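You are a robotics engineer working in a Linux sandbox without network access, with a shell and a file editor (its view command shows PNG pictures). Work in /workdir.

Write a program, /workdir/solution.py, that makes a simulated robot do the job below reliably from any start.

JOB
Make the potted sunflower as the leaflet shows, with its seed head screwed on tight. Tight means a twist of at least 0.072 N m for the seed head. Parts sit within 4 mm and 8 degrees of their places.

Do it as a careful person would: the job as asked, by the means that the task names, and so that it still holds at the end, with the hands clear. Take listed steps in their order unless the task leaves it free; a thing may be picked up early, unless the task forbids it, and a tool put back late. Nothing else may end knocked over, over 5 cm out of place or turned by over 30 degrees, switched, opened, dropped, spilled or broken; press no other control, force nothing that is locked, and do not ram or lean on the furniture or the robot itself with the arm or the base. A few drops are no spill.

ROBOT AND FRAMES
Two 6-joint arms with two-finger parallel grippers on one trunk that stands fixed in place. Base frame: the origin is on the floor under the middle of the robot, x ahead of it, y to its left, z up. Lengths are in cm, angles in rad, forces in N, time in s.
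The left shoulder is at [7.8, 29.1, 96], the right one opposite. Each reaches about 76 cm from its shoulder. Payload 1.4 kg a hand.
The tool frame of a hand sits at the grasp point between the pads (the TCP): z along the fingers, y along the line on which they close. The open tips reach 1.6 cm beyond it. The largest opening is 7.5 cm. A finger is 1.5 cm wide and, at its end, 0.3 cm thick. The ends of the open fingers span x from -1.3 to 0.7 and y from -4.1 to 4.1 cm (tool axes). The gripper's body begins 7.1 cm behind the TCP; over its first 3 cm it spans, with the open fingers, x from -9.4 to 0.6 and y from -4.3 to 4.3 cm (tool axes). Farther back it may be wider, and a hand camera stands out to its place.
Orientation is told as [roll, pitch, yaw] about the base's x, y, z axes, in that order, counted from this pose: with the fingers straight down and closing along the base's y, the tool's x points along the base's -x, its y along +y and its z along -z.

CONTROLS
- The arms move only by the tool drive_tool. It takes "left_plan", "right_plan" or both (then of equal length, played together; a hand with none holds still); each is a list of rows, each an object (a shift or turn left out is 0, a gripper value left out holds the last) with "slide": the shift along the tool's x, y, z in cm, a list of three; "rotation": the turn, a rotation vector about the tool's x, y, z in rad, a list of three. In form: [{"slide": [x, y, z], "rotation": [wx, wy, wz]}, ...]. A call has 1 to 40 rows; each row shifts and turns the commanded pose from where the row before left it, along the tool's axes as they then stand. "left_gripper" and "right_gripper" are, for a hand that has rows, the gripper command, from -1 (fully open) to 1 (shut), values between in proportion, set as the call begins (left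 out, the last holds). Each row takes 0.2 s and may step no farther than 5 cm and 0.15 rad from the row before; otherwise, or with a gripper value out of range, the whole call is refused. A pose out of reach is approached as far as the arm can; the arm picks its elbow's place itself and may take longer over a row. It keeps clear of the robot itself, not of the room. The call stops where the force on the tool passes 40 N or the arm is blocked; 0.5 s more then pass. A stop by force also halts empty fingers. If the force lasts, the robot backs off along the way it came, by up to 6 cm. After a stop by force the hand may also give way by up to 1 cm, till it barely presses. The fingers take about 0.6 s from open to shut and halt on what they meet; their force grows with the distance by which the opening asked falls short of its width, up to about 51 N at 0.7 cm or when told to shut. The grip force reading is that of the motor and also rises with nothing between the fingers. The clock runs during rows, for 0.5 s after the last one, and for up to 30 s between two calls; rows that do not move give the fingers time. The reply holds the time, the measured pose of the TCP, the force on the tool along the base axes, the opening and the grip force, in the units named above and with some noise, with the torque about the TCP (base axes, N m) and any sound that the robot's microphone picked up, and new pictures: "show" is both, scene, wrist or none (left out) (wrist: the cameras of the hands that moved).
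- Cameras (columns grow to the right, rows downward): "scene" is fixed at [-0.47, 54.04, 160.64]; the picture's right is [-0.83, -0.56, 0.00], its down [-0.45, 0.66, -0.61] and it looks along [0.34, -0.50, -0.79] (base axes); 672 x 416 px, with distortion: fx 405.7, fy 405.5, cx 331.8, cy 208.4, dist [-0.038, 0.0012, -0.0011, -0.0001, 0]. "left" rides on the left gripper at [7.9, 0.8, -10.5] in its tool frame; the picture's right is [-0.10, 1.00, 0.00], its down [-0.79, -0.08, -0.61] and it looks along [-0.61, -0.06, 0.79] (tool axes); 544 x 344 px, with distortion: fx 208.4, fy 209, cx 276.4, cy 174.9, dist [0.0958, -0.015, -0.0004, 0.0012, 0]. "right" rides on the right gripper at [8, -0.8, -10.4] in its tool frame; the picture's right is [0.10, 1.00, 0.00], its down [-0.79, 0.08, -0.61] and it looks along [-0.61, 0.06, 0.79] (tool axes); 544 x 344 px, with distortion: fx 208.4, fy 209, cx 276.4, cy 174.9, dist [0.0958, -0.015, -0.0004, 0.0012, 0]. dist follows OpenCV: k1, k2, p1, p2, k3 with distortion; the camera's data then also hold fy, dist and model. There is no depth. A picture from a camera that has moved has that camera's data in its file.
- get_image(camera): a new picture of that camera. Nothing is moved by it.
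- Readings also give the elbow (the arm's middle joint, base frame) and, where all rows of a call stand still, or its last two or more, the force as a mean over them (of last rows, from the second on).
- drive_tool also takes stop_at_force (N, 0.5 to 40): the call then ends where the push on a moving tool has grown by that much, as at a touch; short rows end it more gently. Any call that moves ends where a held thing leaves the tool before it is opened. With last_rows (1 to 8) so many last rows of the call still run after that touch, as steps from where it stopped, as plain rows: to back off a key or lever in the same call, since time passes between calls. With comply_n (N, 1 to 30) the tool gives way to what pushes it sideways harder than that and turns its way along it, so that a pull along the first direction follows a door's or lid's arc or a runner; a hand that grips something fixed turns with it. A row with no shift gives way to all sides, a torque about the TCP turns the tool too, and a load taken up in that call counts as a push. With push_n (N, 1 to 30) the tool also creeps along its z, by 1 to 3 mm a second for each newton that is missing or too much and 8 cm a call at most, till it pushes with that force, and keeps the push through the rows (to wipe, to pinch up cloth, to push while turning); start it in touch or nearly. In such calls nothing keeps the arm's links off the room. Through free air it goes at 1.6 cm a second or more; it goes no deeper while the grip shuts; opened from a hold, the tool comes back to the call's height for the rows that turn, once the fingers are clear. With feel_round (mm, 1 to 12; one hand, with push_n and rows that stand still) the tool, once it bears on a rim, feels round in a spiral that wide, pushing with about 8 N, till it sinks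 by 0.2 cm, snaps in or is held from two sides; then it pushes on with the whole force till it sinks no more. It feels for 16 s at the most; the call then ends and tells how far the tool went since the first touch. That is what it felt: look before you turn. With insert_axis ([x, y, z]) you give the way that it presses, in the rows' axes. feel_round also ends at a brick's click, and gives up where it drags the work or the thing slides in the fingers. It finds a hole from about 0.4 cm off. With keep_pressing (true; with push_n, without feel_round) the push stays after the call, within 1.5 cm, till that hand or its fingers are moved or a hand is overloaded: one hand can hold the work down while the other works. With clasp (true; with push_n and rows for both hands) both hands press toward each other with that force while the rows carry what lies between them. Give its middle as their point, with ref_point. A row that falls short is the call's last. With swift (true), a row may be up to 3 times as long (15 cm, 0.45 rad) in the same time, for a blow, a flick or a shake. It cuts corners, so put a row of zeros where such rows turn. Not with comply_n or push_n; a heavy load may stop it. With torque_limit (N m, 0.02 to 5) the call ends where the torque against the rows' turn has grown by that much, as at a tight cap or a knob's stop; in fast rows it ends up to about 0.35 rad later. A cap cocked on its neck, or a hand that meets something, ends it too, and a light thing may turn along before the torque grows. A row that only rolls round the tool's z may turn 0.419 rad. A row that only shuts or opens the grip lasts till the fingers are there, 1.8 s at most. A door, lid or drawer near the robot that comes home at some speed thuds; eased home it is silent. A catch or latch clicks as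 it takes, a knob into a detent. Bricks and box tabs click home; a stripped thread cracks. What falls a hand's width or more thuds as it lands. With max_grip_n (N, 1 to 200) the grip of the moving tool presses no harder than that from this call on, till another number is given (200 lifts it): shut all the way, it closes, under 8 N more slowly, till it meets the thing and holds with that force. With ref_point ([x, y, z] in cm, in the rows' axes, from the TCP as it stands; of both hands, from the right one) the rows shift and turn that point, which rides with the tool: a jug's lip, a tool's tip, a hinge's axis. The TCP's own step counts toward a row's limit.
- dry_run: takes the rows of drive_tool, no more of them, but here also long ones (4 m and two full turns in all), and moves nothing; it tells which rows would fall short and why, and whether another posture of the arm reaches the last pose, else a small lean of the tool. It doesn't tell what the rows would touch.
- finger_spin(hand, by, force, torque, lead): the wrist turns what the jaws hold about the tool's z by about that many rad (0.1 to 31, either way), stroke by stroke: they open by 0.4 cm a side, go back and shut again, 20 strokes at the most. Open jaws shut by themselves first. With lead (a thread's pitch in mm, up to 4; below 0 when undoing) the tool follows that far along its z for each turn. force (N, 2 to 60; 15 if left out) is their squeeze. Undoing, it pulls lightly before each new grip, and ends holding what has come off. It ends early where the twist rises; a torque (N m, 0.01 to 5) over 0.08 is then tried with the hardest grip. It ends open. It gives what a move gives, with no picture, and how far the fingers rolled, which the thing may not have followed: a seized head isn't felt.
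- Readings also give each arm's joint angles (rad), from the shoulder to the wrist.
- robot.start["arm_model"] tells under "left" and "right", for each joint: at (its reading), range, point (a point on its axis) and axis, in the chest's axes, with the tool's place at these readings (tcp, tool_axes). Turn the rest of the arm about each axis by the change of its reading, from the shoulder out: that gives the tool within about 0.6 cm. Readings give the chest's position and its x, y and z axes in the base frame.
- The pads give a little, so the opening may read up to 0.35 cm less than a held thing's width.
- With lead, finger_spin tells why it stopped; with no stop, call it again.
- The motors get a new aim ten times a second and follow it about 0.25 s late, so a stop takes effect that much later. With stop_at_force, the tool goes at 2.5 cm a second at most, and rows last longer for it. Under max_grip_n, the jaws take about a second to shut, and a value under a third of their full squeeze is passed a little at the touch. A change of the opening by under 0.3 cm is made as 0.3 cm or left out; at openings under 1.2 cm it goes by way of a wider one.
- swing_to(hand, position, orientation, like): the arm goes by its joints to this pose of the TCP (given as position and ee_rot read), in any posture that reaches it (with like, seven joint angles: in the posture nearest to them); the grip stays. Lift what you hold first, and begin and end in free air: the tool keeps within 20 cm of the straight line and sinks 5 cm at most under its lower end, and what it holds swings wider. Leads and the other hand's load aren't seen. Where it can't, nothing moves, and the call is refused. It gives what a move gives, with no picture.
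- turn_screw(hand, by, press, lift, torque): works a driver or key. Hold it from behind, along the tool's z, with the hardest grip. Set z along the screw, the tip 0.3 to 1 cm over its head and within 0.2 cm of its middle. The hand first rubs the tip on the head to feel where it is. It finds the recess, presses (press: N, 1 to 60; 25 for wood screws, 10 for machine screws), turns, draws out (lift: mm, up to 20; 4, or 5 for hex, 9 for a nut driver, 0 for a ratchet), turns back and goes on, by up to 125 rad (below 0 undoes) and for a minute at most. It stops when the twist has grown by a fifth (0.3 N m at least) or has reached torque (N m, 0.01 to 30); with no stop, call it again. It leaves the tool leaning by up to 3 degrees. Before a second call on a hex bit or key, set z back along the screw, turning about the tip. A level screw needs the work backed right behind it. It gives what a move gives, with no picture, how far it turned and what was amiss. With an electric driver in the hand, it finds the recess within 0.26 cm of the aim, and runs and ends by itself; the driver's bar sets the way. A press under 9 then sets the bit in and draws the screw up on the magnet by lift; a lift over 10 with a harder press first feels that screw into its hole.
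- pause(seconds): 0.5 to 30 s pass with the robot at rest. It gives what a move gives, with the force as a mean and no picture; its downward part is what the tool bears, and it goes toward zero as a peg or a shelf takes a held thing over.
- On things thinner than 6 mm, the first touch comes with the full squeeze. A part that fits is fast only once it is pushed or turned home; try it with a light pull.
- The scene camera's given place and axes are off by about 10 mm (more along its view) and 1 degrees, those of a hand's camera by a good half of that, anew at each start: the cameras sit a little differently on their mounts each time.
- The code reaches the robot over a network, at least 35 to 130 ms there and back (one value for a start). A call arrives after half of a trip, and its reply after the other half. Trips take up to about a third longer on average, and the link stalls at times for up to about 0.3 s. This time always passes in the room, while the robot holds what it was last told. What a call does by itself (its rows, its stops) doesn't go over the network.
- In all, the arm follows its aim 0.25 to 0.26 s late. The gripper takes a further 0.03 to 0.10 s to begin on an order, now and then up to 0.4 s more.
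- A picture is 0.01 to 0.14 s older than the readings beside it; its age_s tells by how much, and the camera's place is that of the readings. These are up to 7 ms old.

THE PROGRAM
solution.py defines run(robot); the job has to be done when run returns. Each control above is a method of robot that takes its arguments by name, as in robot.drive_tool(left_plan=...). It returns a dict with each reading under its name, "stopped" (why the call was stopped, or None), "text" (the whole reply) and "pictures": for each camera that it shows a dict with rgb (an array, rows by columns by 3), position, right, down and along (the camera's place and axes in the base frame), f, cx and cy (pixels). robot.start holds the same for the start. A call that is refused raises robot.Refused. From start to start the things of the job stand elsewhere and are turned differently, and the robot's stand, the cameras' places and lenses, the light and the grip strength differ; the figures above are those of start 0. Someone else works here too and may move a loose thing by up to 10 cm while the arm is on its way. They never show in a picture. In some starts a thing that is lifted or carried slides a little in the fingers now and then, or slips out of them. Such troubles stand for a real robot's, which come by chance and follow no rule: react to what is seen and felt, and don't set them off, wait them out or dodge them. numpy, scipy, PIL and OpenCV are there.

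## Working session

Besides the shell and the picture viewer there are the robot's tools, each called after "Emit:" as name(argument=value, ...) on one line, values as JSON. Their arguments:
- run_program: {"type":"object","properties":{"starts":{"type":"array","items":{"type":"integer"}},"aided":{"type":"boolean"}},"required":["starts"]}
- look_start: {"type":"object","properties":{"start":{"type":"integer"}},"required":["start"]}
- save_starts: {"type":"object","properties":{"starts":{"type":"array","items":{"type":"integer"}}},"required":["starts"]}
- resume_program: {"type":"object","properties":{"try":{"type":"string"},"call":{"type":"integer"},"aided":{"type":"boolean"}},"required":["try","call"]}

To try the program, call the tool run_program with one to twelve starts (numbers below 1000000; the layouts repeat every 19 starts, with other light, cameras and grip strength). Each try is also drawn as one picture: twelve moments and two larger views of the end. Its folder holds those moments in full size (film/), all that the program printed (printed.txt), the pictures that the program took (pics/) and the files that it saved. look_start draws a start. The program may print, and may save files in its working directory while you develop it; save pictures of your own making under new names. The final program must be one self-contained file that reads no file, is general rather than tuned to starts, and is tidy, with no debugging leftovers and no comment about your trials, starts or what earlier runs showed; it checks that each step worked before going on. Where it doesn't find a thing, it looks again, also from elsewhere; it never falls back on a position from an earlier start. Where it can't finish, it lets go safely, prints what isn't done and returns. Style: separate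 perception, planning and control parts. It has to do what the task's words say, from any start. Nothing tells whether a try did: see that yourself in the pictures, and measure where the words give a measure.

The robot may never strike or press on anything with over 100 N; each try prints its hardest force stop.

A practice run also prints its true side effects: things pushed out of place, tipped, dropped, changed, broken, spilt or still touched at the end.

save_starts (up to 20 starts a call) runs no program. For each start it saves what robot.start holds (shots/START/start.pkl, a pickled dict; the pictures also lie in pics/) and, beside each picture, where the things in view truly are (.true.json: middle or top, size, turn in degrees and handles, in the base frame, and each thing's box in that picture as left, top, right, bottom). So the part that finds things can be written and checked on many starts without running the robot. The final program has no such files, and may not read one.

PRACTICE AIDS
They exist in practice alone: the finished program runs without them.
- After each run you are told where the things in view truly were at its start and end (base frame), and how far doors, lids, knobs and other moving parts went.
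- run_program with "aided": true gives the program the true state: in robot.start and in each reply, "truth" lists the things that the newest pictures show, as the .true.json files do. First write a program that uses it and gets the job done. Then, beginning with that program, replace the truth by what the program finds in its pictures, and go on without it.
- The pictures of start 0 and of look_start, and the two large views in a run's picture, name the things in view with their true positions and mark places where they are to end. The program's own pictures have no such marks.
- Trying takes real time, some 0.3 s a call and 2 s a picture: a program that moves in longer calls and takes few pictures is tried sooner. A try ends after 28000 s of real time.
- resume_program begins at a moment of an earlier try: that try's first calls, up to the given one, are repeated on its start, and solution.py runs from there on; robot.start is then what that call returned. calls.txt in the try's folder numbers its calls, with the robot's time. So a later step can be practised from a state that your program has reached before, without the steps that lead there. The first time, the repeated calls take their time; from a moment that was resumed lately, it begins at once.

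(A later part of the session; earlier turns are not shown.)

```bash
cd /workdir; sed -n 901,1330p solution.py
```

```text
        lead, way, still = np.zeros(6), np.zeros(6), arm.at_ease
        way[WRIST] = -np.sign(arm.levers(point)[WRIST, 2] + 1e-9)
        for attempt in range(tries):
            point = apply(arm.pose, carried)
            if length((goal - point)[:2]) < within * (1 + 0.12 * attempt):
                break
            levers, turns = arm.levers(point), np.zeros(6)
            turns[WRIST] = np.linalg.solve(levers[WRIST, :2].T, (goal - point)[:2])
            moves, mark = np.abs(turns) * length(levers) > 0.5 * within, arm.q + turns
            still[WRIST] = arm.at_ease[WRIST]
            self.play({arm: [np.where(moves, mark - way * (0.012 + DEAD_BAND) + arm.bias, still),
                             np.where(moves, mark + way * DEAD_BAND + arm.bias + lead, still)]})
            lead += 0.6 * moves * (mark - arm.q)
            arm.way = np.where(moves, way, arm.way)
            arm.learn_creep([BASE, SHOULDER, ELBOW])

    @staticmethod
    def dip_drift(arm, point):
        """How far a carried point drifts sideways for each cm that the shoulder lowers it."""
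        lever = arm.levers(point)[SHOULDER]
        return -lever / lever[2] * [1, 1, 0]

    def dip(self, arm, point, depth):
        """Lowers a carried point by the shoulder alone, on an arc that the other joints' friction keeps exact."""
        shoulder = np.eye(6)[SHOULDER]
        turns = np.linspace(0, -depth / arm.levers(point)[SHOULDER, 2], int(abs(depth) / 0.35) + 2)
        way, mark = np.sign(turns[-1]), arm.q[SHOULDER] + turns[-1]
        arm.way[SHOULDER] = way
        turns[1:] += way * DEAD_BAND[SHOULDER]
        self.play({arm: list(arm.at_ease + np.outer(turns, shoulder))})
        for _ in range(1 if depth > 0 else 3):
            short = way * (mark - arm.q[SHOULDER])
            if short > 0.004:
                self.play({arm: [arm.aim + way * min(short, 0.014) * shoulder]})
        if depth < 0:
            arm.learn_creep([ELBOW])

    def ease(self, arm):
        """Takes back whatever the arm presses with."""
        self.play({arm: [arm.at_ease]})

    def feel(self, arm, readings):
        """The mean force and torque on a hand that stands still."""
        loads = [(arm.force, arm.moment)]
        while len(loads) < readings:
            self.play({arm: [arm.aim]}, rest=0)
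            loads.append((arm.force, arm.moment))
        return np.mean(loads, 0)

    def set_opening(self, openings, squeeze=200):
        commands = {arm.name + "_gripper": float(np.clip(1 - 2 * opening / FULL_OPENING, -1, 1))
                    for arm, opening in openings.items()}
        for arm in openings:
            arm.held_width = None
        self.play({arm: [arm.aim] for arm in openings}, rest=3, max_grip_n=squeeze, **commands)

    def look(self, arm, close_up=False):
        """A new picture, in which the hands are marked as hiding things; in a close-up only the camera's own."""
        view, other = View(self.robot.get_image(camera=arm.name)["pictures"][arm.name], arm), self.other(arm)
        view.hide(arm.grip, fingers(arm.opening) + [PALM])
        if not close_up:
            view.hide(inverse(view.camera) @ other.pose, fingers(other.opening) + HAND_BODY)
        return view


# =============================================================================== planning

FINGERTIP = np.array([0.0, 0.0, 1.6])
DRAWN_BACK = frame(origin=[0, 0, -4.5])    # where a hand goes when it has let go
STEM_SEAT = 5.6                            # height of the planted stem's foot over the table
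# the parts in the leaflet's order, with the heights of their seats on the stem
SEATS = {STEM: 0.0, LEAVES: STEM_FLANGE, CALYX: STEM_SHOULDER, LARGE_RING: STEM_SHOULDER + 1.2,
         SMALL_RING: STEM_SHOULDER + 2.7, SEED_HEAD: STEM_SHOULDER + 4.2}
THREAD_START = 19.1                        # where the seed head comes to rest before it is turned
STEM_PITCHES, HUB_PITCHES = (0.9, 0.8, 1.0), (0.4, 0.5, 0.6, 0.7, 0.8)  # of a hand that takes a part to its seat
ANY_PITCHES = (-0.7, -0.5, -0.3, -0.1, 0.1, 0.3, 0.5, 0.65, 0.8)
PINCHES = ((1.0, 0.95), (1.0, 0.85), (1.0, 1.05), (0.85, 0.95), (0.85, 1.1), (0.7, 1.1))  # slant, pitch
PLATFORM = (upright([2.0, 0.0, 79.0]), (16.0, 46.0), 0.0, 7.5)
TIP_SPHERES = 8


@dataclass
class Unrest:
    """How far things may have moved since they were last seen, and how far off their edges are sought."""
    pot: float
    lean: float
    held: float
    camera: float
    reaches: tuple


STILL = Unrest(0.08, 0.008, 0.1, 0.2, (7, 4, 3, 2, 2))
TOUCHED = Unrest(0.08, 0.03, 0.25, 0.5, (16, 11, 7, 4, 3, 2, 2))
MOVED = Unrest(1.0, 0.03, 0.5, 0.5, (30, 22, 16, 11, 7, 4, 3, 2, 2))


def entry_height(kind):
    """The height, in its mate's frame, at which a part first meets its mate."""
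    return SOIL_HEIGHT - STEM_SEAT if kind is STEM else STEM_LENGTH


def hand_spheres(opening):
    """Spheres (x, y, z, radius) that fill the hand, in the tool frame; the first TIP_SPHERES are its fingertips."""
    finger = np.array([[0.6, 0.15, 1.6, 0.0], [-0.7, 0.15, 1.6, 0.0], [0.0, 0.1, 0.8, 0.6], [-0.8, 0.2, -0.6, 1.3],
                       [-0.4, 0.6, -2.6, 1.2], [-2.8, 0.3, -2.8, 1.4], [-0.7, 1.2, -4.8, 1.6],
                       [-3.8, 0.6, -4.8, 1.6], [-7.4, 1.0, -6.6, 1.8]]) + [0, opening / 2, 0, 0]
    palm = [[x, y, -8.8, 2.2] for x in (-1.3, -4.4, -7.5) for y in (-2.8, 0, 2.8)]
    rest = [[-4.4, 0, -12.5, 3.6], [-4.4, 0, -17, 4.8], [4, 0, -11.5, 1.8], [8, 0, -11.2, 2.1]]
    return np.vstack([np.hstack([finger, finger * [1, -1, 1, 1]]).reshape(-1, 4), palm, rest])


def sample_points(kind):
    """Some points over a part's surface and along its axis."""
    corners = np.vstack(kind.pieces)
    axis = np.outer(np.linspace(0, STEM_LENGTH if kind is STEM else kind.height, 14), UP)
    return np.vstack([corners[::len(corners) // 29], axis])


def blocks_of(kind, pose):
    """Upright rounded blocks (pose, half sizes, corner radius, height) that hold a thing."""
    if kind is POT:
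        return [(pose, (0, 0), 5.0, 6.7), (shifted(pose, 6.7 * UP), (0, 0), POT_RADIUS, POT_HEIGHT - 6.7)]
    if kind is STEM:
        return [(pose, (0, 0), 0.8, STEM_SHOULDER), (pose, (0, 0), 0.3, STEM_LENGTH)]
    x, y, z = np.abs(np.vstack(kind.pieces)).max(0)
    return [(pose, (x - y, 0), y, z)] if kind is LEAVES else [(pose, (0, 0), x, z)]


def gaps(spheres, blocks):
    """The least distance from each set of spheres, of shape (..., count, 4), to any block."""
    least = np.inf
    for pose, halves, radius, height in blocks:
        local = apply(inverse(pose), spheres[..., :3])
        side = length(np.maximum(np.abs(local[..., :2]) - halves, 0)) - radius - 1e-3
        end = np.abs(local[..., 2] - height / 2) - height / 2
        distance = np.hypot(np.maximum(side, 0), np.maximum(end, 0)) + np.minimum(np.maximum(side, end), 0)
        least = np.minimum(least, np.min(distance - spheres[..., 3], -1))
    return least


def grip_frame(kind, heading, pitch):
    """The pose, in a part's own frame, of a hand that grips it from this heading."""
    tool = hand_frame(0.0, heading, pitch)
    lowest_corner = apply(tool, FINGERTIP + [0.6 * np.sign(pitch), 0, 0])
    behind = {STEM: -0.15, SEED_HEAD: 0.25}.get(kind, 0.2) * np.sign(pitch)
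    return shifted(tool, kind.grip * UP - behind * level(heading) - lowest_corner)


def fallen_grips(pose, any_way):
    """Poses, in a fallen stem's frame, of a hand that grips it: so that it can be passed on, or any way."""
    down = heading_of(-pose[2, :3])
    leans = [(1.4, 0)]
    if any_way:
        leans += [(pitch, 0) for pitch in (1.1, 1.6, 1.85, 2.1)] + [(pitch, np.pi) for pitch in (1.0, 1.3, 1.6, 1.85)]
    tools = [(hand_frame(0.0, down + aside, pitch, roll), down + aside)
             for (pitch, roll), aside in product(leans, (0.0, -0.25, 0.25))]
    return [shifted(tool, height * UP + 0.3 * level(heading) - apply(tool, FINGERTIP))
            for height in ((4.0, 6.0, 11.5) if any_way else (4.0,)) for tool, heading in tools]


def backed_off(kind, pose, grip, distance):
    """The hand's pose on its way in to a grip."""
    way = level(yaw_of(pose @ grip)) if stands(kind, pose) else UP
    return shifted(pose @ grip, distance * way)


def pinch_frame(side, height, slant, pitch):
    """The pose, from the pot's foot, of shut fingers whose tips touch it behind its middle, too low to tip it."""
    tool = hand_frame(0.0, -side * slant, pitch, -side * 1.0)
    return shifted(tool, 5.0 * level(side * (1.7 - 0.7 * slant)) + height * UP - apply(tool, FINGERTIP))


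def station(arm, reach, azimuth, height, pitch, swivel):
    """The tool pose for a place given from the arm's base; azimuth and swivel count toward the middle."""
    point = arm.base + reach * level(-arm.side * azimuth)
    return hand_frame([*point[:2], height], -arm.side * (azimuth + swivel), pitch)


class Scene:
    """What is known of the things: where they were last seen, and which a hand holds."""

    def __init__(self):
        self.boards = []
        self.fixtures = [PLATFORM, (upright([50.0, 0.0, TABLE - 5]), (80.0, 90.0), 0.0, 5.0)]
        self.seen = {}   # kind: Sighting
        self.held = {}   # arm: (kind, its pose in the tool frame)
        self.built = []  # the parts that are in their places
        self.misses = []  # (kind, point) where a hand has come for a part and not seen it

    def plant(self, pot, unrest, turned):
        """Guesses for the pot, turned by some angle, and for the parts in it; and who rides on whom."""
        foot, spin = np.r_[self.seen[POT].point[:2], TABLE], turn(UP * turned)
        spread = doubt(unrest.pot, 0.02, 0.002, 0.25 * unrest.pot)
        things, riders = {pot: Sighting(upright(foot, yaw_of(self.seen[POT].pose) + turned), spread)}, []
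        for kind in self.built:
            if kind is STEM:
                pose = frame(spin @ self.seen[STEM].pose[:3, :3], foot + STEM_SEAT * UP)
                things[STEM] = Sighting(pose, doubt(0.08, 0.03, unrest.lean, 0.005))
            else:
                on_stem, spread = inverse(self.seen[STEM].pose) @ self.seen[kind].pose, doubt(0.02, 0.04, 0.01, 0.03)
                if unrest is not STILL:
                    on_stem = upright((on_stem[2, 3] if kind is SEED_HEAD else SEATS[kind]) * UP, yaw_of(on_stem))
                    spread = doubt(0.04, 0.1, 0.025, 0.15)
                things[kind] = Sighting(things[STEM].pose @ on_stem, spread)
            riders.append((kind, pot if kind is STEM else STEM))
        return things, riders

    def in_fingers(self, arm, slack):
        """A guess for what a hand holds: it may slide and turn between the pads, but its axis stays midway."""
        kind, pose = self.held[arm]
        nip = apply(pose, apply(inverse(pose), FINGERTIP / 2)[2] * UP)
        pose = arm.pose @ shifted(pose, [0, -0.035 * arm.side - nip[1], 0])
        across, axis = np.outer(arm.pose[:3, 1], arm.pose[:3, 1]), np.outer(pose[:3, 2], pose[:3, 2])
        spread = block_diag(slack ** 2 * (np.eye(3) - across) + 0.03 ** 2 * across,
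                            (0.3 * slack) ** 2 * (np.eye(3) - 0.999 * (kind is STEM) * axis))
        carry = lever(pose[:3, 3] - apply(arm.pose, nip))
        return Sighting(pose, carry @ spread @ carry.T)

    def mate(self, kind):
        """The frame in which a part's seat is given: the stem's, or for the stem that of its seat in the pot."""
        if kind is STEM:
            return upright(self.seen[POT].point + STEM_SEAT * UP, yaw_of(self.seen[POT].pose))
        return self.seen[STEM].pose

    def over_seat(self, kind, pose):
        """How far a part at this pose is above its seat; infinite if it is not on the plant's axis."""
        point = apply(inverse(self.mate(kind)), pose[:3, 3])
        return point[2] - SEATS[kind] if length(point[:2]) < 0.6 else np.inf

    def on_plant(self, kind, pose):
        """Whether a part is far enough in, or on, its mate to stay there by itself."""
        return self.over_seat(kind, pose) < entry_height(kind) - SEATS[kind] - (1.4 if kind is STEM else 0.15)

    def carried(self, arm):
        return arm.pose @ self.held[arm][1]

    def move_plant(self, shift):
        """Notes that the pot has gone along the table, with all that is in it."""
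        for kind in (POT, *self.built):
            self.seen[kind].pose = shifted(self.seen[kind].pose, shift * [1, 1, 0])

    def keep_off_leaflet(self):
        """The leaflet leans back from just behind the pot; that room is never entered."""
        pot = self.seen[POT].point
        self.fixtures += [(upright(pot + [19 + 0.33 * height, 0, height]), (10.0, 19.0), 0.0, 4.0)
                          for height in range(0, 24, 4)]

    def may_hold(self, kind, point):
        """Whether this thing may be at this point of the table; not where it was twice sought in vain."""
        misses = sum(missed is kind and length((point - spot)[:2]) < 3 for missed, spot in self.misses)
        return misses < 2 and point[0] < 68 and gaps(np.r_[point[:2], TABLE + 3.9, 0.0][None], self.fixtures) > 0

    def past_boards(self, points, inset=0.0):
        """For each point, the level shift that leads to it from the nearest board; 0 over a board."""
        halves, shifts = BOARD_HALVES - inset, []
        for board in self.boards:
            places = apply(inverse(board), points)[:, :2]
            shifts.append((places - np.clip(places, -halves, halves)) @ board[:3, :2].T)
        return np.array(shifts)[np.argmin(length(np.array(shifts)), 0), np.arange(len(points))]

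    def settle(self, kind):
        """Corrects a loose part's pose by how things rest.

        The stem stands square in its holder, the seed head lies flat or propped on a board's edge,
        and nothing is sunk into a board or the table.
        """
        seen = self.seen[kind]
        if stands(kind, seen.pose):
            board = min(self.boards, key=lambda pose: length(pose[:3, 3] - seen.point))
            seen.pose = upright(seen.point, yaw_of(board))
            return
        if kind is SEED_HEAD:
            middle = apply(seen.pose, [kind.height * 0.8 * UP])
            beyond = self.past_boards(middle)[0]
            tilt = np.arcsin(BOARD_THICKNESS / (1.55 + length(beyond))) * (0.15 < length(beyond) < 2.1)
            seen.pose = turned_about(seen.pose, middle[0],
                                     turn(np.cross(UP, unit(beyond)) * tilt) @ turn_onto(seen.axis, UP))
        points = apply(seen.pose, np.vstack(kind.pieces))
        ground = TABLE + BOARD_THICKNESS * (length(self.past_boards(points, 0.4)) == 0)
        seen.pose = shifted(seen.pose, np.clip(np.max(ground - points[:, 2]), 0, 0.8) * UP)

    def board_blocks(self):
        return [(pose, BOARD_HALVES, 0.0, BOARD_THICKNESS) for pose in self.boards]

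    def board_corners(self):
        return np.array([apply(pose, BOARD.pieces[0][::2]) for pose in self.boards])

    def thing_blocks(self, ignoring=()):
        return [block for kind, thing in self.seen.items() if kind not in ignoring
                for block in blocks_of(kind, thing.pose)]

    def blocks(self, ignoring=()):
        return self.fixtures + self.board_blocks() + self.thing_blocks(ignoring)


class Planner:
    """Chooses poses and routes that are in reach and clear of the things and of the other arm."""

    def __init__(self, body, scene):
        self.body, self.scene = body, scene
        self.home = {arm: arm.joints_for(station(arm, 21, -0.15, 102, 0.3, 0.0)) for arm in body.arms}

    def spheres(self, arm, q, opening=None, loaded=True):
        """Spheres that fill the arm, the hand and what it holds, at these joint angles."""
        local = hand_spheres(arm.opening if opening is None else opening)
        if loaded and arm in self.scene.held:
            kind, pose = self.scene.held[arm]
            points = apply(pose, sample_points(kind))
            local = np.vstack([local, np.c_[points, np.full(len(points), 0.4)]])
        pivots = arm.pivots_at(q)
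        links = [pivots[..., joint, :] + share * (pivots[..., joint - 1, :] - pivots[..., joint, :])
                 for joint, share in ((4, 0), (3, 0), (3, 0.25), (3, 0.5), (3, 0.75), (2, 0), (2, 0.3))]
        centres = np.concatenate([apply(arm.pose_at(q), local[:, :3]), np.stack(links, -2)], -2)
        radii = np.broadcast_to(np.r_[local[:, 3], [5.5] * len(links)], centres.shape[:-1])
        return np.concatenate([centres, radii[..., None]], -1)

    @staticmethod
    def off_platform(arm, q, opening=None):
        """The hand's distance from the robot's platform as the robot itself reckons it, by its readings."""
        local = hand_spheres(arm.opening if opening is None else opening)
        centres = apply(arm.chain.forward(q), local[:, :3])
        return gaps(np.concatenate([centres, 0 * centres[..., :1] + local[:, 3:]], -1), [PLATFORM])

    def clearance(self, arm, q, ignoring=(), opening=None, other_q=None, loaded=True, tips=1.0):
        """The arm's least distance from the things and the other arm, for each row of q.

        Where the fingertips are to be steered by sight, their distance counts as tips times as large.
        """
        own = self.spheres(arm, q, opening, loaded)
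        other = self.body.other(arm)
        theirs = self.spheres(other, other.q if other_q is None else other_q).reshape(-1, 4)
        apart = (cdist(own[..., :3].reshape(-1, 3), theirs[:, :3]) - theirs[:, 3]).min(1)
        apart = apart.reshape(own.shape[:-1]) - own[..., 3]
        near, far = (gaps(some, self.scene.blocks(ignoring)) for some in np.split(own, [TIP_SPHERES], -2))
        return np.min([tips * near, far, apart.min(-1) - 1.0, self.off_platform(arm, q, opening)], 0)

    def rate(self, arm, poses, ignoring=(), **options):
        """Joint angles for poses, their clearance (below 0 if out of reach) and the joints' spare travel."""
        seed = np.zeros(poses.shape[:-2] + (6,)) + [0, 0.5, 1.4, 1.0, 1.57, 0]
        seed[..., 0] = arm.heading_to(poses[..., :3, 3])
        q, arrived = arm.solve(poses, seed)
        room = np.full(arrived.shape, -9.0)
        if arrived.any():
            room[arrived] = self.clearance(arm, q[arrived], ignoring, **options)
        spare = np.minimum(q - arm.chain.low, arm.chain.upper_ends(q, arm.chain.high) - q) - JOINT_MARGIN
        return q, room, np.min(spare * [1, 1, 0.3, 1, 1, 1], -1)

    def route(self, arm, goal, ignoring=()):
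        """Waypoints of joint angles to goal: straight there, or by way of poses higher up and farther back."""
        ends = np.array([arm.q, goal])
        tight = np.minimum(self.clearance(arm, ends, ignoring), 2.5)
        tips = arm.pose_at(ends)[:, :3, 3]

        def legs(starts, stops):
            """For each leg: its length, plus a price for coming near things."""
            q = np.linspace(starts, stops, 16, axis=1)
            points = arm.pose_at(q)[..., :3, 3]
            wanted = np.minimum(2.5, np.min(tight + 0.2 * length(points[..., None, :] - tips), -1))
            short = np.max(wanted - self.clearance(arm, q, ignoring), -1).clip(0)
            return length(np.diff(points, axis=1)).sum(-1) + 8 * length(stops - starts) + 40 * short, short

        price, short = legs(ends[:1], ends[1:])
        if short[0] < 0.25:
            return [goal]
        options = [(price[0], short[0], [goal])]
        vias = []
        for q, pose in zip(ends, arm.pose_at(ends)):
            back = -level(arm.heading_to(pose[:3, 3]))
            shifts = [rise * UP + retreat * back for rise, retreat in
                      ((5, 0), (12, 0), (2, 7), (8, 8), (18, 6), (8, 16), (22, 16), (0, 13))]
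            vias.append(arm.solve(np.array([shifted(pose, shift) for shift in shifts]), q)[0])
        first, last = np.vstack([ends[:1], vias[0]]), np.vstack([ends[1:], vias[1]])
        out, home = legs(ends[[0] * len(first)], first), legs(last, ends[[1] * len(last)])
        for i, via in enumerate(first):
            if out[1][i] < 1.5:
                across = legs(np.tile(via, (len(last), 1)), last)
                options += [(out[0][i] + across[0][j] + home[0][j], max(out[1][i], across[1][j], home[1][j]),
                             [via, last[j], goal]) for j in range(len(last))]
        _, short, waypoints = min(options, key=lambda option: option[0])
        if short > 1.8:
            raise Trouble(f"there is no clear way for the {arm.name} arm")
        return waypoints

    def camera_poses(self, arm, point, azimuths, distances, elevations, sides, rises):
        """Tool poses whose camera has point that far to the side of, and above, the middle of its view."""
        poses = []
        for azimuth, distance, elevation, side, rise in product(azimuths, distances, elevations, sides, rises):
            pose = hand_frame(0.0, azimuth + side, 0.914 - elevation - rise)
            camera = point + distance * (np.sin(elevation) * UP - np.cos(elevation) * level(azimuth))
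            poses.append(shifted(pose, camera - apply(pose, inverse(arm.grip)[:3, 3])))
        return np.array(poses)

    def best(self, arm, poses, merits, ignoring=(), least_room=1.0, **options):
        """The joint angles of the pose with the most merit and room, or None."""
        q, room, spare = self.rate(arm, poses, ignoring, **options)
        score = np.where(room > least_room, merits + 0.3 * np.minimum(room, 3) + 2 * np.minimum(spare, 0.15), -np.inf)
        return q[np.argmax(score)] if np.isfinite(score.max()) else None

    def overlook(self, arm, point, distance):
        """Joint angles that look down on point from about this distance, with shut fingers out of the way."""
        azimuths = arm.heading_to(point) + np.linspace(-0.9, 0.9, 7)
        poses = self.camera_poses(arm, point, azimuths, distance * np.array([1, 1.2, 1.5]), (0.6, 0.8, 1.0),
                                  (0,), (-0.35,))
        sight = apply(poses, inverse(arm.grip)[None, :3, 3])[:, 0] - point
        return self.best(arm, poses, 2 * unit(sight)[:, 2] - 3 * length(sight) / distance, least_room=2.0)

    def watch(self, arm, point, elevation, holder_q):
        """Joint angles from which this arm sees point from the side of the other one, clear of its holder_q."""
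        across = unit((self.body.other(arm).camera_at(holder_q[0])[:3, 3] - point) * [1, 1, 0])
        azimuths = arm.heading_to(point) + np.linspace(-0.6, 0.9, 7) * -arm.side
        poses = self.camera_poses(arm, point, azimuths, (16, 18, 21, 25, 30), elevation + np.array([-0.15, 0, 0.15]),
                                  (-0.45, 0.45), (-0.15,))
        sight = apply(poses, inverse(arm.grip)[None, :3, 3])[:, 0] - point
        apart = angle_between(sight * [1, 1, 0], across)
        merits = 4 * np.sin(apart) - 0.2 * length(sight) - 2 * np.abs(np.arcsin(unit(sight)[:, 2]) - elevation)
        return self.best(arm, poses, merits, least_room=2.0, other_q=holder_q, opening=0.0)

    def reach_to(self, points):
        """How far points are from the farther arm."""
        return np.max([length((points - arm.base)[..., :2]) for arm in self.body.arms], 0)

    def work_spot(self):
        """A free place between the boards, not close to the parts, where both arms reach over the top of the stem."""
        scene, pot = self.scene, self.scene.seen[POT].point
        front = np.sort(scene.board_corners()[..., 0])[:, :2].mean()
        spots = np.vstack([pot, *([x, y, TABLE] for x in np.arange(max(front + 3.5, 34), pot[0] - 2)
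                                  for y in pot[1] + np.arange(-12, 13) if abs(y - pot[1]) < pot[0] - x)])
        track = np.linspace(np.tile(pot, (len(spots), 1)), spots, 8, axis=1) + 0.8 * UP
        room = gaps(np.concatenate([track, np.full(track.shape[:2] + (1,), 4.6)], -1)[:, 1:],
                    scene.board_blocks() + scene.thing_blocks([POT, *scene.built]))
```

```bash
cd /workdir; sed -n 1331,1750p solution.py
```

```text
        crowding = sum(np.maximum(17 - length(spots - thing.point), 0) for kind, thing in scene.seen.items()
                       if kind not in (POT, *scene.built))
        cost = (np.maximum(self.reach_to(spots), 46) + 0.15 * length(spots - pot) + 0.4 * crowding
                + 1.5 * np.maximum(3 - room, 0))
        cost[1:] += np.where(room[1:] < 0.7, np.inf, 2.0)
        return spots[np.argmin(cost)]

    def pull(self):
        """The shift that brings the pot toward its work spot, and each hand's pinch on it."""
        pot = self.scene.seen[POT].point
        whole = (self.work_spot() - pot) * [1, 1, 0]
        for share in (1.0, 0.75, 0.5):
            pinches = {}
            for arm, height, (slant, pitch) in product(self.body.arms, (2.8, 3.7), PINCHES):
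                pinch = pinch_frame(arm.side, height, slant, pitch)
                track = np.array([shifted(pinch, pot + part * share * whole + [0, arm.side * out, 0])
                                  for part, out in product(np.linspace(0, 1, 5), (0, 2.2))])
                if (arm not in pinches and self.rate(arm, track[:2], [POT], opening=0.0)[1].min() > 0.8
                        and self.rate(arm, track, [POT, *self.scene.built], opening=0.0)[1].min() > 0.8):
                    pinches[arm] = pinch
            if len(pinches) == 2:
                return share * whole, pinches
        return np.zeros(3), {}

    def rate_tracks(self, arm, tracks, ignoring, **options):
        """The merit of each track of tool poses: roomy, far from the joints' ends and straight ahead."""
        _, room, spare = self.rate(arm, tracks, ignoring, tips=8.0, **options)
        room, spare, first = room.min(-1), spare.min(-1), tracks[..., 0, :, :]
        askew = wrap(heading_of(first[..., :3, 1]) - np.pi / 2 - arm.heading_to(first[..., :3, 3]))
        stretch = np.maximum(length(first[..., :2, 3] - arm.base[:2]) - 47, 0)
        merits = np.minimum(room, 2.2) + 5 * np.minimum(spare, 0.2) - 0.6 * askew ** 2 - 0.02 * stretch ** 2
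        return np.where(room > 0.4, merits, -np.inf)

    def seat_track(self, kind):
        """The points over the plant between which a part is carried by hand."""
        heights = [entry_height(kind) + 2, SEATS[kind] + 1.6 * (kind is LEAVES)]
        return apply(self.scene.mate(kind), np.outer(heights, UP))

    def carrying(self, arm, kind, grip):
        """The yaw at which a part held with this grip is best carried to its seat, and its merit."""
        yaws = yaw_of(self.scene.mate(kind)) + np.arange(0, 6.28, np.pi / 2 if kind is STEM else 0.15)
        yaws = yaws[np.cos(yaws + heading_of(grip[:3, 2]) - arm.heading_to(self.scene.seen[POT].point)) > 0]
        tracks = np.array([[upright(point, yaw) @ grip for point in self.seat_track(kind)] for yaw in yaws])
        merits = self.rate_tracks(arm, tracks, [kind, *self.scene.built], loaded=False, opening=3.0)
        return yaws[np.argmax(merits)], merits.max()

    def offering(self, arm):
        """Joint angles at which a hand holds the stem upright over the pot, toward the other arm."""
        point, grip = self.seat_track(STEM)[0] + UP, inverse(self.scene.held[arm][1])
        swivels = np.linspace(-0.2, 0.6, 9)
        yaws = arm.heading_to(point) - arm.side * swivels - heading_of(grip[:3, 2])
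        return self.best(arm, np.array([upright(point, yaw) @ grip for yaw in yaws]), -np.abs(swivels - 0.3))

    def sweep(self, arm, grip, centre):
        """The yaws, clockwise, through which a hand with this grip can turn a part that stands at centre."""
        yaws = arm.heading_to(centre) - yaw_of(grip) - np.pi + np.arange(0.9, -0.91, -0.1)
        poses = np.array([upright(centre + UP, yaw) @ grip for yaw in yaws])
        _, room, spare = self.rate(arm, poses, SEATS, loaded=False, opening=6.0,
                                   other_q=self.home[self.body.other(arm)])
        return yaws[(room > 0.5) & (spare > 0.03)]

    def grips(self, kind, pose, any_way=False):
        """All ways (merit, arm, grip) to take a part that is at this pose, the best first."""
        ignoring = [kind, *self.scene.built] if self.scene.on_plant(kind, pose) else [kind]
        pitches, ways = STEM_PITCHES if kind is STEM else ANY_PITCHES if any_way else HUB_PITCHES, []
        for arm in self.body.arms:
            if kind is STEM and not stands(kind, pose):
                grips = fallen_grips(pose, any_way)
                flaws = [3 * abs((pose @ grip)[2, 1]) for grip in grips]
            else:
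                headings = arm.heading_to(pose[:3, 3]) - yaw_of(pose) + np.linspace(-1.6, 1.6, 17)
                grips = [grip_frame(kind, heading, pitch) for heading in headings for pitch in pitches]
                flaws = [(0.5 if any_way else 2.0) * abs(pitch - 0.5)
                         + 0.4 * (kind is CALYX) * (1 - np.cos(kind.repeats * heading))
                         for heading in headings for pitch in pitches]
            tracks = np.array([[pose @ grip, backed_off(kind, pose, grip, 4.5), shifted(pose @ grip, 4 * UP)]
                               for grip in grips])
            rate = partial(self.rate_tracks, arm, tracks, opening=2 * kind.radius + 1.4)
            merits = rate(ignoring) - flaws
            if any_way and not np.isfinite(merits).any():  # it may have fallen on other parts
                merits = rate([part for part in SEATS if part not in self.scene.built]) - flaws - 2.0
            ways += [(merit, arm, grip) for merit, grip in zip(merits, grips) if np.isfinite(merit)]
        return sorted(ways, key=lambda way: -way[0])

    def way_to_seat(self, kind, pose):
        """The best merit, arm and grip to take a part from this pose to its seat.

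        A grip counts for less if it would not serve with the part a little tilted in it.
        """
        best, carrying = (-np.inf, None, None), {}
        for merit, arm, grip in self.grips(kind, pose):
            if kind is STEM and not stands(kind, pose):  # the other hand will carry it
                return merit + 3.0, arm, grip
            key = (arm, round(grip[2, 2], 3), round(yaw_of(grip), 3) if kind is STEM else 0)
            if key not in carrying:
                merits = [self.carrying(arm, kind, grip @ frame(turn([0, tilt, 0])))[1] for tilt in (0, -0.08, 0.08)]
                carrying[key] = (merits[0] + max(min(merits), -2.0)) / 2
            if merit + carrying[key] > best[0]:
                best = merit + carrying[key], arm, grip
        return best

    def free_poses(self, arm, kind, pose, flatten=True):
        """Poses from which a part would lie flat and free on a board, handy for an arm; the best first."""
        scene = self.scene
        if kind is STEM:
            along, slope = unit(pose[:3, 2] * [1, 1, 0]), 0.0 if flatten else max(pose[2, 2], 0.0)
            flat = frame(turn_onto(pose[:3, 2], unit(along + slope * UP)) @ pose[:3, :3], 0.8 * UP - 7 * along)
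        elif flatten:
            flat = frame(turn_onto(pose[:3, 2], UP) @ pose[:3, :3])
        else:
            flat = frame(pose[:3, :3], -(np.vstack(kind.pieces) @ pose[2, :3]).min() * UP)
        yaws = np.linspace(-1, 1, 7) - heading_of(flat[:3, 2]) if kind is STEM else np.arange(7) * 0.9
        footing = [[0, 0, 1], [0, 0, 13]] if kind is STEM else [[0, 0, 0]]
        places = product(np.arange(-10, 10.1, 2), np.arange(-6, 6.1, 2), [BOARD_THICKNESS])
        poses = []
        for place, board, yaw in product(places, scene.boards, yaws):
            point = apply(board, place)
            pose = upright(point, arm.heading_to(point) + yaw) @ flat
            if np.all(np.abs(apply(inverse(board) @ pose, footing)[:, :2]) < BOARD_HALVES - 1.5):
                poses.append(pose)
        poses = np.array(poses)
        points = apply(poses, sample_points(kind))
        room = gaps(np.concatenate([points, np.zeros(points.shape[:2] + (1,))], -1),
                    [PLATFORM, *scene.fixtures[2:]] + scene.thing_blocks([kind]))
        reach = length(poses[:, :2, 3] - arm.base[:2])
        merits = np.minimum(room, 3) + 0.1 * np.minimum(room, 12) - 0.02 * (reach - 34) ** 2
        return poses[[k for k in np.argsort(-merits) if room[k] > 0.8]]

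    def rate_setting(self, arm, kind, tools):
        """The merit of each tool pose for laying a part down and drawing back."""
        tracks = np.stack([tools, tools @ DRAWN_BACK, frame(origin=5 * UP) @ tools], -3)
        return self.rate_tracks(arm, tracks, [kind], loaded=False, opening=2 * kind.radius + 2)

    def way_down(self, arm):
        """The pose of a hand that lays what it holds on a free place, as flat as it can, or None."""
        kind, pose = self.scene.held[arm]
        aslant = hand_frame(0.0, 0.0, -0.35) @ pose  # a hand that leaned back farther would meet the board
        steep = kind is STEM and aslant[2, 2] > 0
        tools = self.free_poses(arm, kind, aslant if steep else arm.pose @ pose, not steep)[:300] @ inverse(pose)
        merits = self.rate_setting(arm, kind, tools)
        return tools[np.argmax(merits - 0.005 * np.arange(len(tools)))] if np.isfinite(merits).any() else None

    def way_aside(self, kind):
        """The best merit, arm, grip and pose on a board to move a part to, so as to take it to its seat from there."""
        pose, best = self.scene.seen[kind].pose, (-np.inf, None, None, None)
        ways = self.grips(kind, pose, any_way=True)
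        for arm, flatten in product(dict.fromkeys(arm for _, arm, _ in ways), (True, False)):
            taking, _, grips = zip(*[way for way in ways if way[1] is arm][:6])
            poses, tried = self.free_poses(arm, kind, pose, flatten)[:250], []
            merits = np.minimum(taking, self.rate_setting(arm, kind, poses[:, None] @ np.array(grips)))
            for index in np.argsort(0.005 * np.arange(len(poses)) - merits.max(1)):
                point = poses[index, :3, 3]
                if len(tried) < 3 and merits[index].max() > best[0] and all(length(point - at) > 3 for at in tried):
                    tried.append(point)
                    lying = poses[index] if kind is STEM else upright(point, yaw_of(poses[index]))
                    merit = merits[index].max() + min(self.way_to_seat(kind, lying)[0] - 5.5, 0) - 0.3 * (not flatten)
                    if merit > best[0]:
                        best = merit, arm, grips[np.argmax(merits[index])], poses[index]
        return best


# ========================================================================= guided moves

SQUEEZE, FIRM_SQUEEZE = 25.0, 48.0  # N


class Hands:
    """Moves of the hands that are planned round the things and steered by sight."""

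    def __init__(self, robot):
        self.body, self.scene = Body(robot), Scene()
        self.planner = Planner(self.body, self.scene)
        self.taken_at = {}  # arm: where its fingers took what they hold

    def go(self, arm, q, ignoring=()):
        if q is None:
            raise Trouble(f"the {arm.name} arm has no room where it is needed")
        if not self.body.travel({arm: self.planner.route(arm, q, ignoring)}):
            raise Trouble(f"the {arm.name} arm was stopped on its way")

    def go_to(self, arm, pose):
        q, room, _ = self.planner.rate(arm, pose[None])
        self.go(arm, q[0] if room[0] > -1 else None)

    def rest(self, *arms):
        for arm in arms:
            if np.abs(arm.q - self.planner.home[arm]).max() > 0.06:
                self.go(arm, self.planner.home[arm])
            if arm.opening > 0.2 and arm not in self.scene.held:
                self.body.set_opening({arm: 0.0})
            arm.drift = np.eye(4)

    def watch(self, holder, point, elevation, track=()):
        """Brings the other hand's camera to see point, clear of the holder and of its track of tool poses."""
        arm = self.body.other(holder)
        holder_q = np.array([holder.q, *(holder.solve(pose)[0] for pose in track)])
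        self.go(arm, self.planner.watch(arm, point, elevation, holder_q))

    def fit_plant(self, views, unrest=TOUCHED, pot=POT, newest=None, turned=0.0):
        """Fits the plant, what is held and perhaps a new part's guess (kind, pose in its mate) to the views.

        Gives the Sightings, the cameras' poses and the plant's least support in any view that should show it.
        """
        things, riders = self.scene.plant(pot, unrest, turned)
        if newest:
            kind, pose = newest
            things[kind] = Sighting(self.scene.mate(kind) @ pose, doubt(0.1, 1.0, 0.05, 0.005 if kind is STEM else 0.2))
            riders.append((kind, pot if kind is STEM else STEM))
        plant = list(things)
        for arm, (kind, _) in self.scene.held.items():
            things[kind] = self.scene.in_fingers(arm, unrest.held)
            riders.append((kind, views[arm]))
        slack = np.square(unrest.camera) * doubt(1.0, 0.65, 0.022, 0.022)
        found, cameras = measure_together(things, {view: slack for view in views.values()}, unrest.reaches, riders)
        outlines = [np.concatenate([found[kind].outlines[k] for kind in plant]) for k in range(len(views))]
        support = min((outline.mean() for outline in outlines if len(outline) >= FEW_POINTS), default=0.0)
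        found[POT] = found.pop(pot)
        return found, cameras, support

    def adopt(self, found, cameras):
        """Takes over a fit of the plant, and corrects the arms by it."""
        for view, camera in cameras.items():
            view.arm.drift = camera @ inverse(view.camera) @ view.arm.drift
        for arm, (kind, _) in self.scene.held.items():
            self.scene.held[arm] = kind, inverse(arm.pose) @ found.pop(kind).pose
        self.scene.seen.update(found)

    def look_both(self):
        return {arm: self.body.look(arm) for arm in self.body.arms}

    def sight(self, unrest=TOUCHED, pot=POT, views=None):
        """Measures the plant and what is held with both cameras; allows for more where that does not fit."""
        views = views or self.look_both()

        def fit(unrest, turned=0.0):
            found, cameras, support = self.fit_plant(views, unrest, pot, turned=turned)
            return min([support] + [found[kind].support for kind, _ in self.scene.held.values()]), found, cameras

        best = fit(unrest)
        if best[0] < SURE:
            turns = np.linspace(0, np.pi, 8, endpoint=False) if LEAVES in self.scene.built else [0.0]
            wider = max((fit(MOVED, turned) for turned in turns), key=lambda result: result[0])
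            best = wider if wider[0] > best[0] + 0.08 else best
        if best[0] < LIKELY:
            raise Trouble("the plant, or what is held, is not where it should be")
        self.adopt(*best[1:])
        return views

    def see_on_plant(self, kind, views, yaw=0.0):
        """Looks for a part on the plant's axis, from its seat up; tells whether it is there."""
        period = 2 * np.pi / kind.repeats if kind.repeats else 0.2
        turns = np.arange(0, period - 0.11, min(period / 2, 0.52))
        for height, turned in product(np.arange(SEATS[kind], entry_height(kind), 1.2), turns):
            found, cameras, support = self.fit_plant(views, newest=(kind, upright(height * UP, yaw + turned)))
            if min(support, found[kind].support) > SURE:
                self.adopt(found, cameras)
                return True
        return False

    def observe(self, arm, kind, spread, tilt, least_support=FAINT):
        """Measures a part anew with the camera of the hand that is at it."""
        scene, view, guess = self.scene, self.body.look(arm, close_up=True), self.scene.seen[kind].pose
        if scene.on_plant(kind, guess):
            found, cameras, _ = self.fit_plant({arm: view}, newest=(kind, inverse(scene.mate(kind)) @ guess))
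        else:
            if stands(kind, guess):  # in its holder, or less squarely in the other hand
                loose = doubt(spread, 0.4, 0.01 if guess[2, 3] < TABLE + 2 else 0.04, 0.001)
            else:  # one picture tells little of a fallen stem's height and slope
                loose = doubt(spread, 0.06, 0.005, 0.1) if kind is STEM else doubt(spread, 0.6 * spread, tilt, 0.1)
                view.hide(inverse(view.camera) @ scene.seen[POT].pose, POT.pieces)
            found, cameras = {kind: measure(kind, [view], guess, loose, (16, 11, 7, 4, 3, 2))}, {}
        if found[kind].support < least_support:
            scene.misses.append((kind, guess[:3, 3]))
            raise Trouble(f"the {kind.name} is not where it was")
        self.adopt(found, cameras)
        return found[kind].pose

    def hover(self, arm, point, entry, swing, gap, within, leeway):
        """Makes one move toward holding a carried point, turned by swing, a gap over entry.

        If no move is needed, it gives how far the point has to be dipped to get there.
        """
        body, rise, drift = self.body, point[2] - entry[2], self.body.dip_drift(arm, point)
        miss = (entry - point - drift * rise) * [1, 1, 0]
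        if length(miss) > 0.5 or length(turn_vector(swing)) > leeway or rise > gap + 1.5:
            target = entry + (UP - drift) * (gap + 0.55 + min(0.3 * length(miss), 0.6) * (rise < gap + 2))
            body.slide(arm, shifted(turned_about(arm.pose, point, swing), target - point), 0.5)
        elif not 0.2 + 0.5 * length(miss) < rise < gap + 0.5:
            body.dip(arm, point, rise - gap)
        elif length(miss) > within:
            body.trim(arm, point, miss, 0.7 * within)
        else:
            return rise
        return None

    def reach_round(self, arm, kind, grip):
        """Steers the open fingers round a part by sight; the hand follows its tilt where there is room to."""
        body, higher = self.body, 0.0
        for attempt in range(14):
            pose = self.observe(arm, kind, 0.7, 0.04 if kind is SEED_HEAD else 0.12)
            goal = shifted(pose @ grip, higher * UP)
            point, entry = apply(arm.pose, FINGERTIP), apply(goal, FINGERTIP)
            q, arrived = arm.solve(goal)
            if not arrived or self.planner.off_platform(arm, q) < 0.1:
                goal = shifted(arm.pose, entry - point)
            miss = turn(-UP * heading_of(goal[:3, 1])) @ (point - entry)
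            room = np.array([0.5, 0.4, 0.6] if stands(kind, pose) else [0.45, 0.8 if kind is STEM else 0.25, 0.22])
            room[2] += 0.2 * (arm.force[2] > 3)
            if np.all(np.abs(miss) < room * (1 + 0.08 * attempt)):
                return
            if stands(kind, pose):
                body.slide(arm, backed_off(kind, pose, grip, 1.7 * (length(miss) > 3)), 0.5)
            elif arm.bears:  # a fingertip has landed: on the part, or on the bench, which it then keeps off
                higher = min(higher + np.clip(miss[2], 0.05, 0.3) * (miss[2] < 0.7), 0.4)
                self.shift(arm, 1.2 * UP)
            elif abs(body.dip_drift(arm, point) @ goal[:3, 1]) > 0.35:  # a dip would take a finger across the part
                body.slide(arm, shifted(goal, 1.6 * (miss[2] > 3 or miss[2] > 0.8 and abs(miss[0]) > 0.4) * UP), 0.5)
            else:
                rise = self.hover(arm, point, entry, goal[:3, :3] @ arm.pose[:3, :3].T, 0.9, 0.15, 0.15)
                if rise:
                    body.dip(arm, point, rise)
        raise Trouble(f"the fingers could not be brought round the {kind.name}")

    def grasp(self, arm, kind, grip, squeeze=SQUEEZE):
        """Takes hold of a part."""
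        body, scene = self.body, self.scene
        body.set_opening({arm: 3.4 if kind is STEM else 2 * kind.radius + 1.5})
        self.go_to(arm, backed_off(kind, scene.seen[kind].pose, grip, 4.5))
        self.reach_round(arm, kind, grip)
        body.set_opening({arm: 0.0}, squeeze)
        if not (0.6 < arm.opening < 1.8 if kind is STEM else -0.6 < arm.opening - 2 * kind.radius < 0.3):
            raise Trouble(f"the fingers did not close on the {kind.name}")
        scene.held[arm] = kind, inverse(arm.pose) @ self.observe(arm, kind, 0.3, 0.1, least_support=0.0)
        arm.held_width, self.taken_at[arm] = arm.opening, arm.pose
        del scene.seen[kind]

    def let_go(self, arm):
        """Opens the fingers and draws them back along themselves, as far as the arm's reach allows."""
        body, scene = self.body, self.scene
        body.ease(arm)
        if arm in scene.held:
            scene.seen[scene.held[arm][0]] = scene.in_fingers(arm, 0.3)
            del scene.held[arm]
        body.set_opening({arm: min(arm.opening + 1.8, FULL_OPENING)})
        body.drive({arm: arm.solve(between(arm.pose, arm.pose @ DRAWN_BACK, 0.6))[0]})

    def shift(self, arm, shift):
        """Moves the hand in a straight line, as far as the arm's reach allows."""
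        self.body.drive({arm: arm.solve(between(arm.pose, shifted(arm.pose, shift), 0.5))[0]}, free=False)

    def lift_off(self, arm):
        """Lifts a part that was just taken, after drawing it out from under the pot's rim.

        A stem that sticks in its holder, so that its board comes up too, is let down again.
        """
        kind, pose = self.scene.held[arm][0], self.scene.carried(arm)
        points = apply(pose, np.vstack(kind.pieces)) - self.scene.seen[POT].point
        nearest = min(points * [1, 1, 0], key=length)
        if points[:, 2].min() < POT_HEIGHT - 2 and length(nearest) < POT_RADIUS + 1.5:
            self.shift(arm, 0.8 * UP + (POT_RADIUS + 2) * unit(nearest) - nearest)
        self.shift(arm, 5 * UP)
        if stands(kind, pose):
            force, moment = self.body.feel(arm, 3)
            if force[2] < -3.3 or length(moment[:2]) > 0.12:
                self.shift(arm, (self.taken_at[arm] - arm.pose)[:3, 3] - 0.3 * UP)
                self.let_go(arm)
                raise Trouble("the stem stuck in its holder")

    def pass_on(self, arm):
        """Passes a stem that was picked up lying to the other hand, which takes it as from its holder."""
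        scene, other = self.scene, self.body.other(arm)
        self.go(arm, self.planner.offering(arm))
        scene.seen[STEM], held = scene.in_fingers(arm, 0.3), scene.held.pop(arm)
        grips = [grip for _, taker, grip in self.planner.grips(STEM, scene.seen[STEM].pose) if taker is other]
        try:
            if not grips:
                raise Trouble("the other hand has no room to take the stem")
            self.grasp(other, STEM, grips[0], FIRM_SQUEEZE)  # it must not turn while its foot seeks the hole
        except MISHAPS:
            scene.held[arm] = held
            self.let_go(other)
            raise
        self.let_go(arm)
        self.rest(arm)
        return other

    def set_down(self, arm, pose):
        """Lowers the hand to this pose and lets go of what it holds."""
        self.go_to(arm, shifted(pose, 5 * UP))
        self.body.slide(arm, pose, 0.4, free=False)
        self.let_go(arm)
        self.rest(arm)

    def put_away(self, arm):
        """Lays what a hand holds on a free place, or else where it was taken from."""
        pose = self.planner.way_down(arm)
        self.set_down(arm, self.taken_at[arm] if pose is None else pose)

    def place(self, arm, kind, height, twist=0.0):
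        """Slides the held part, upright, to this height on its mate's axis."""
        part, mate = self.scene.carried(arm), self.scene.mate(kind)
        swing = turn(UP * twist) @ turn_onto(part[:3, 2], mate[:3, 2])
        goal = shifted(turned_about(arm.pose, part[:3, 3], swing), apply(mate, height * UP) - part[:3, 3])
        self.body.slide(arm, goal, 0.3, free=False)

    def height_of(self, arm, kind):
        """How high the held part is in its mate's frame."""
        return apply(inverse(self.scene.mate(kind)), self.scene.carried(arm)[:3, 3])[2]

    def sunk_in(self, arm, kind, height):
        """Whether the held part has got into, or over, the opening at this height of its mate."""
        point = apply(inverse(self.scene.mate(kind)), self.scene.carried(arm)[:3, 3])
        return length(point[:2]) < 0.5 and point[2] < height - 0.25

    def line_up(self, arm, kind, height, within, offset, twist):
        """Brings the held part over this height on its mate's axis; gives how far over it is, or None if it is in."""
        for attempt in range(16):
            self.sight(STILL if attempt else TOUCHED, POT_HOLE if kind is STEM else POT)
            part, mate = self.scene.carried(arm), self.scene.mate(kind)
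            if self.sunk_in(arm, kind, height):
```

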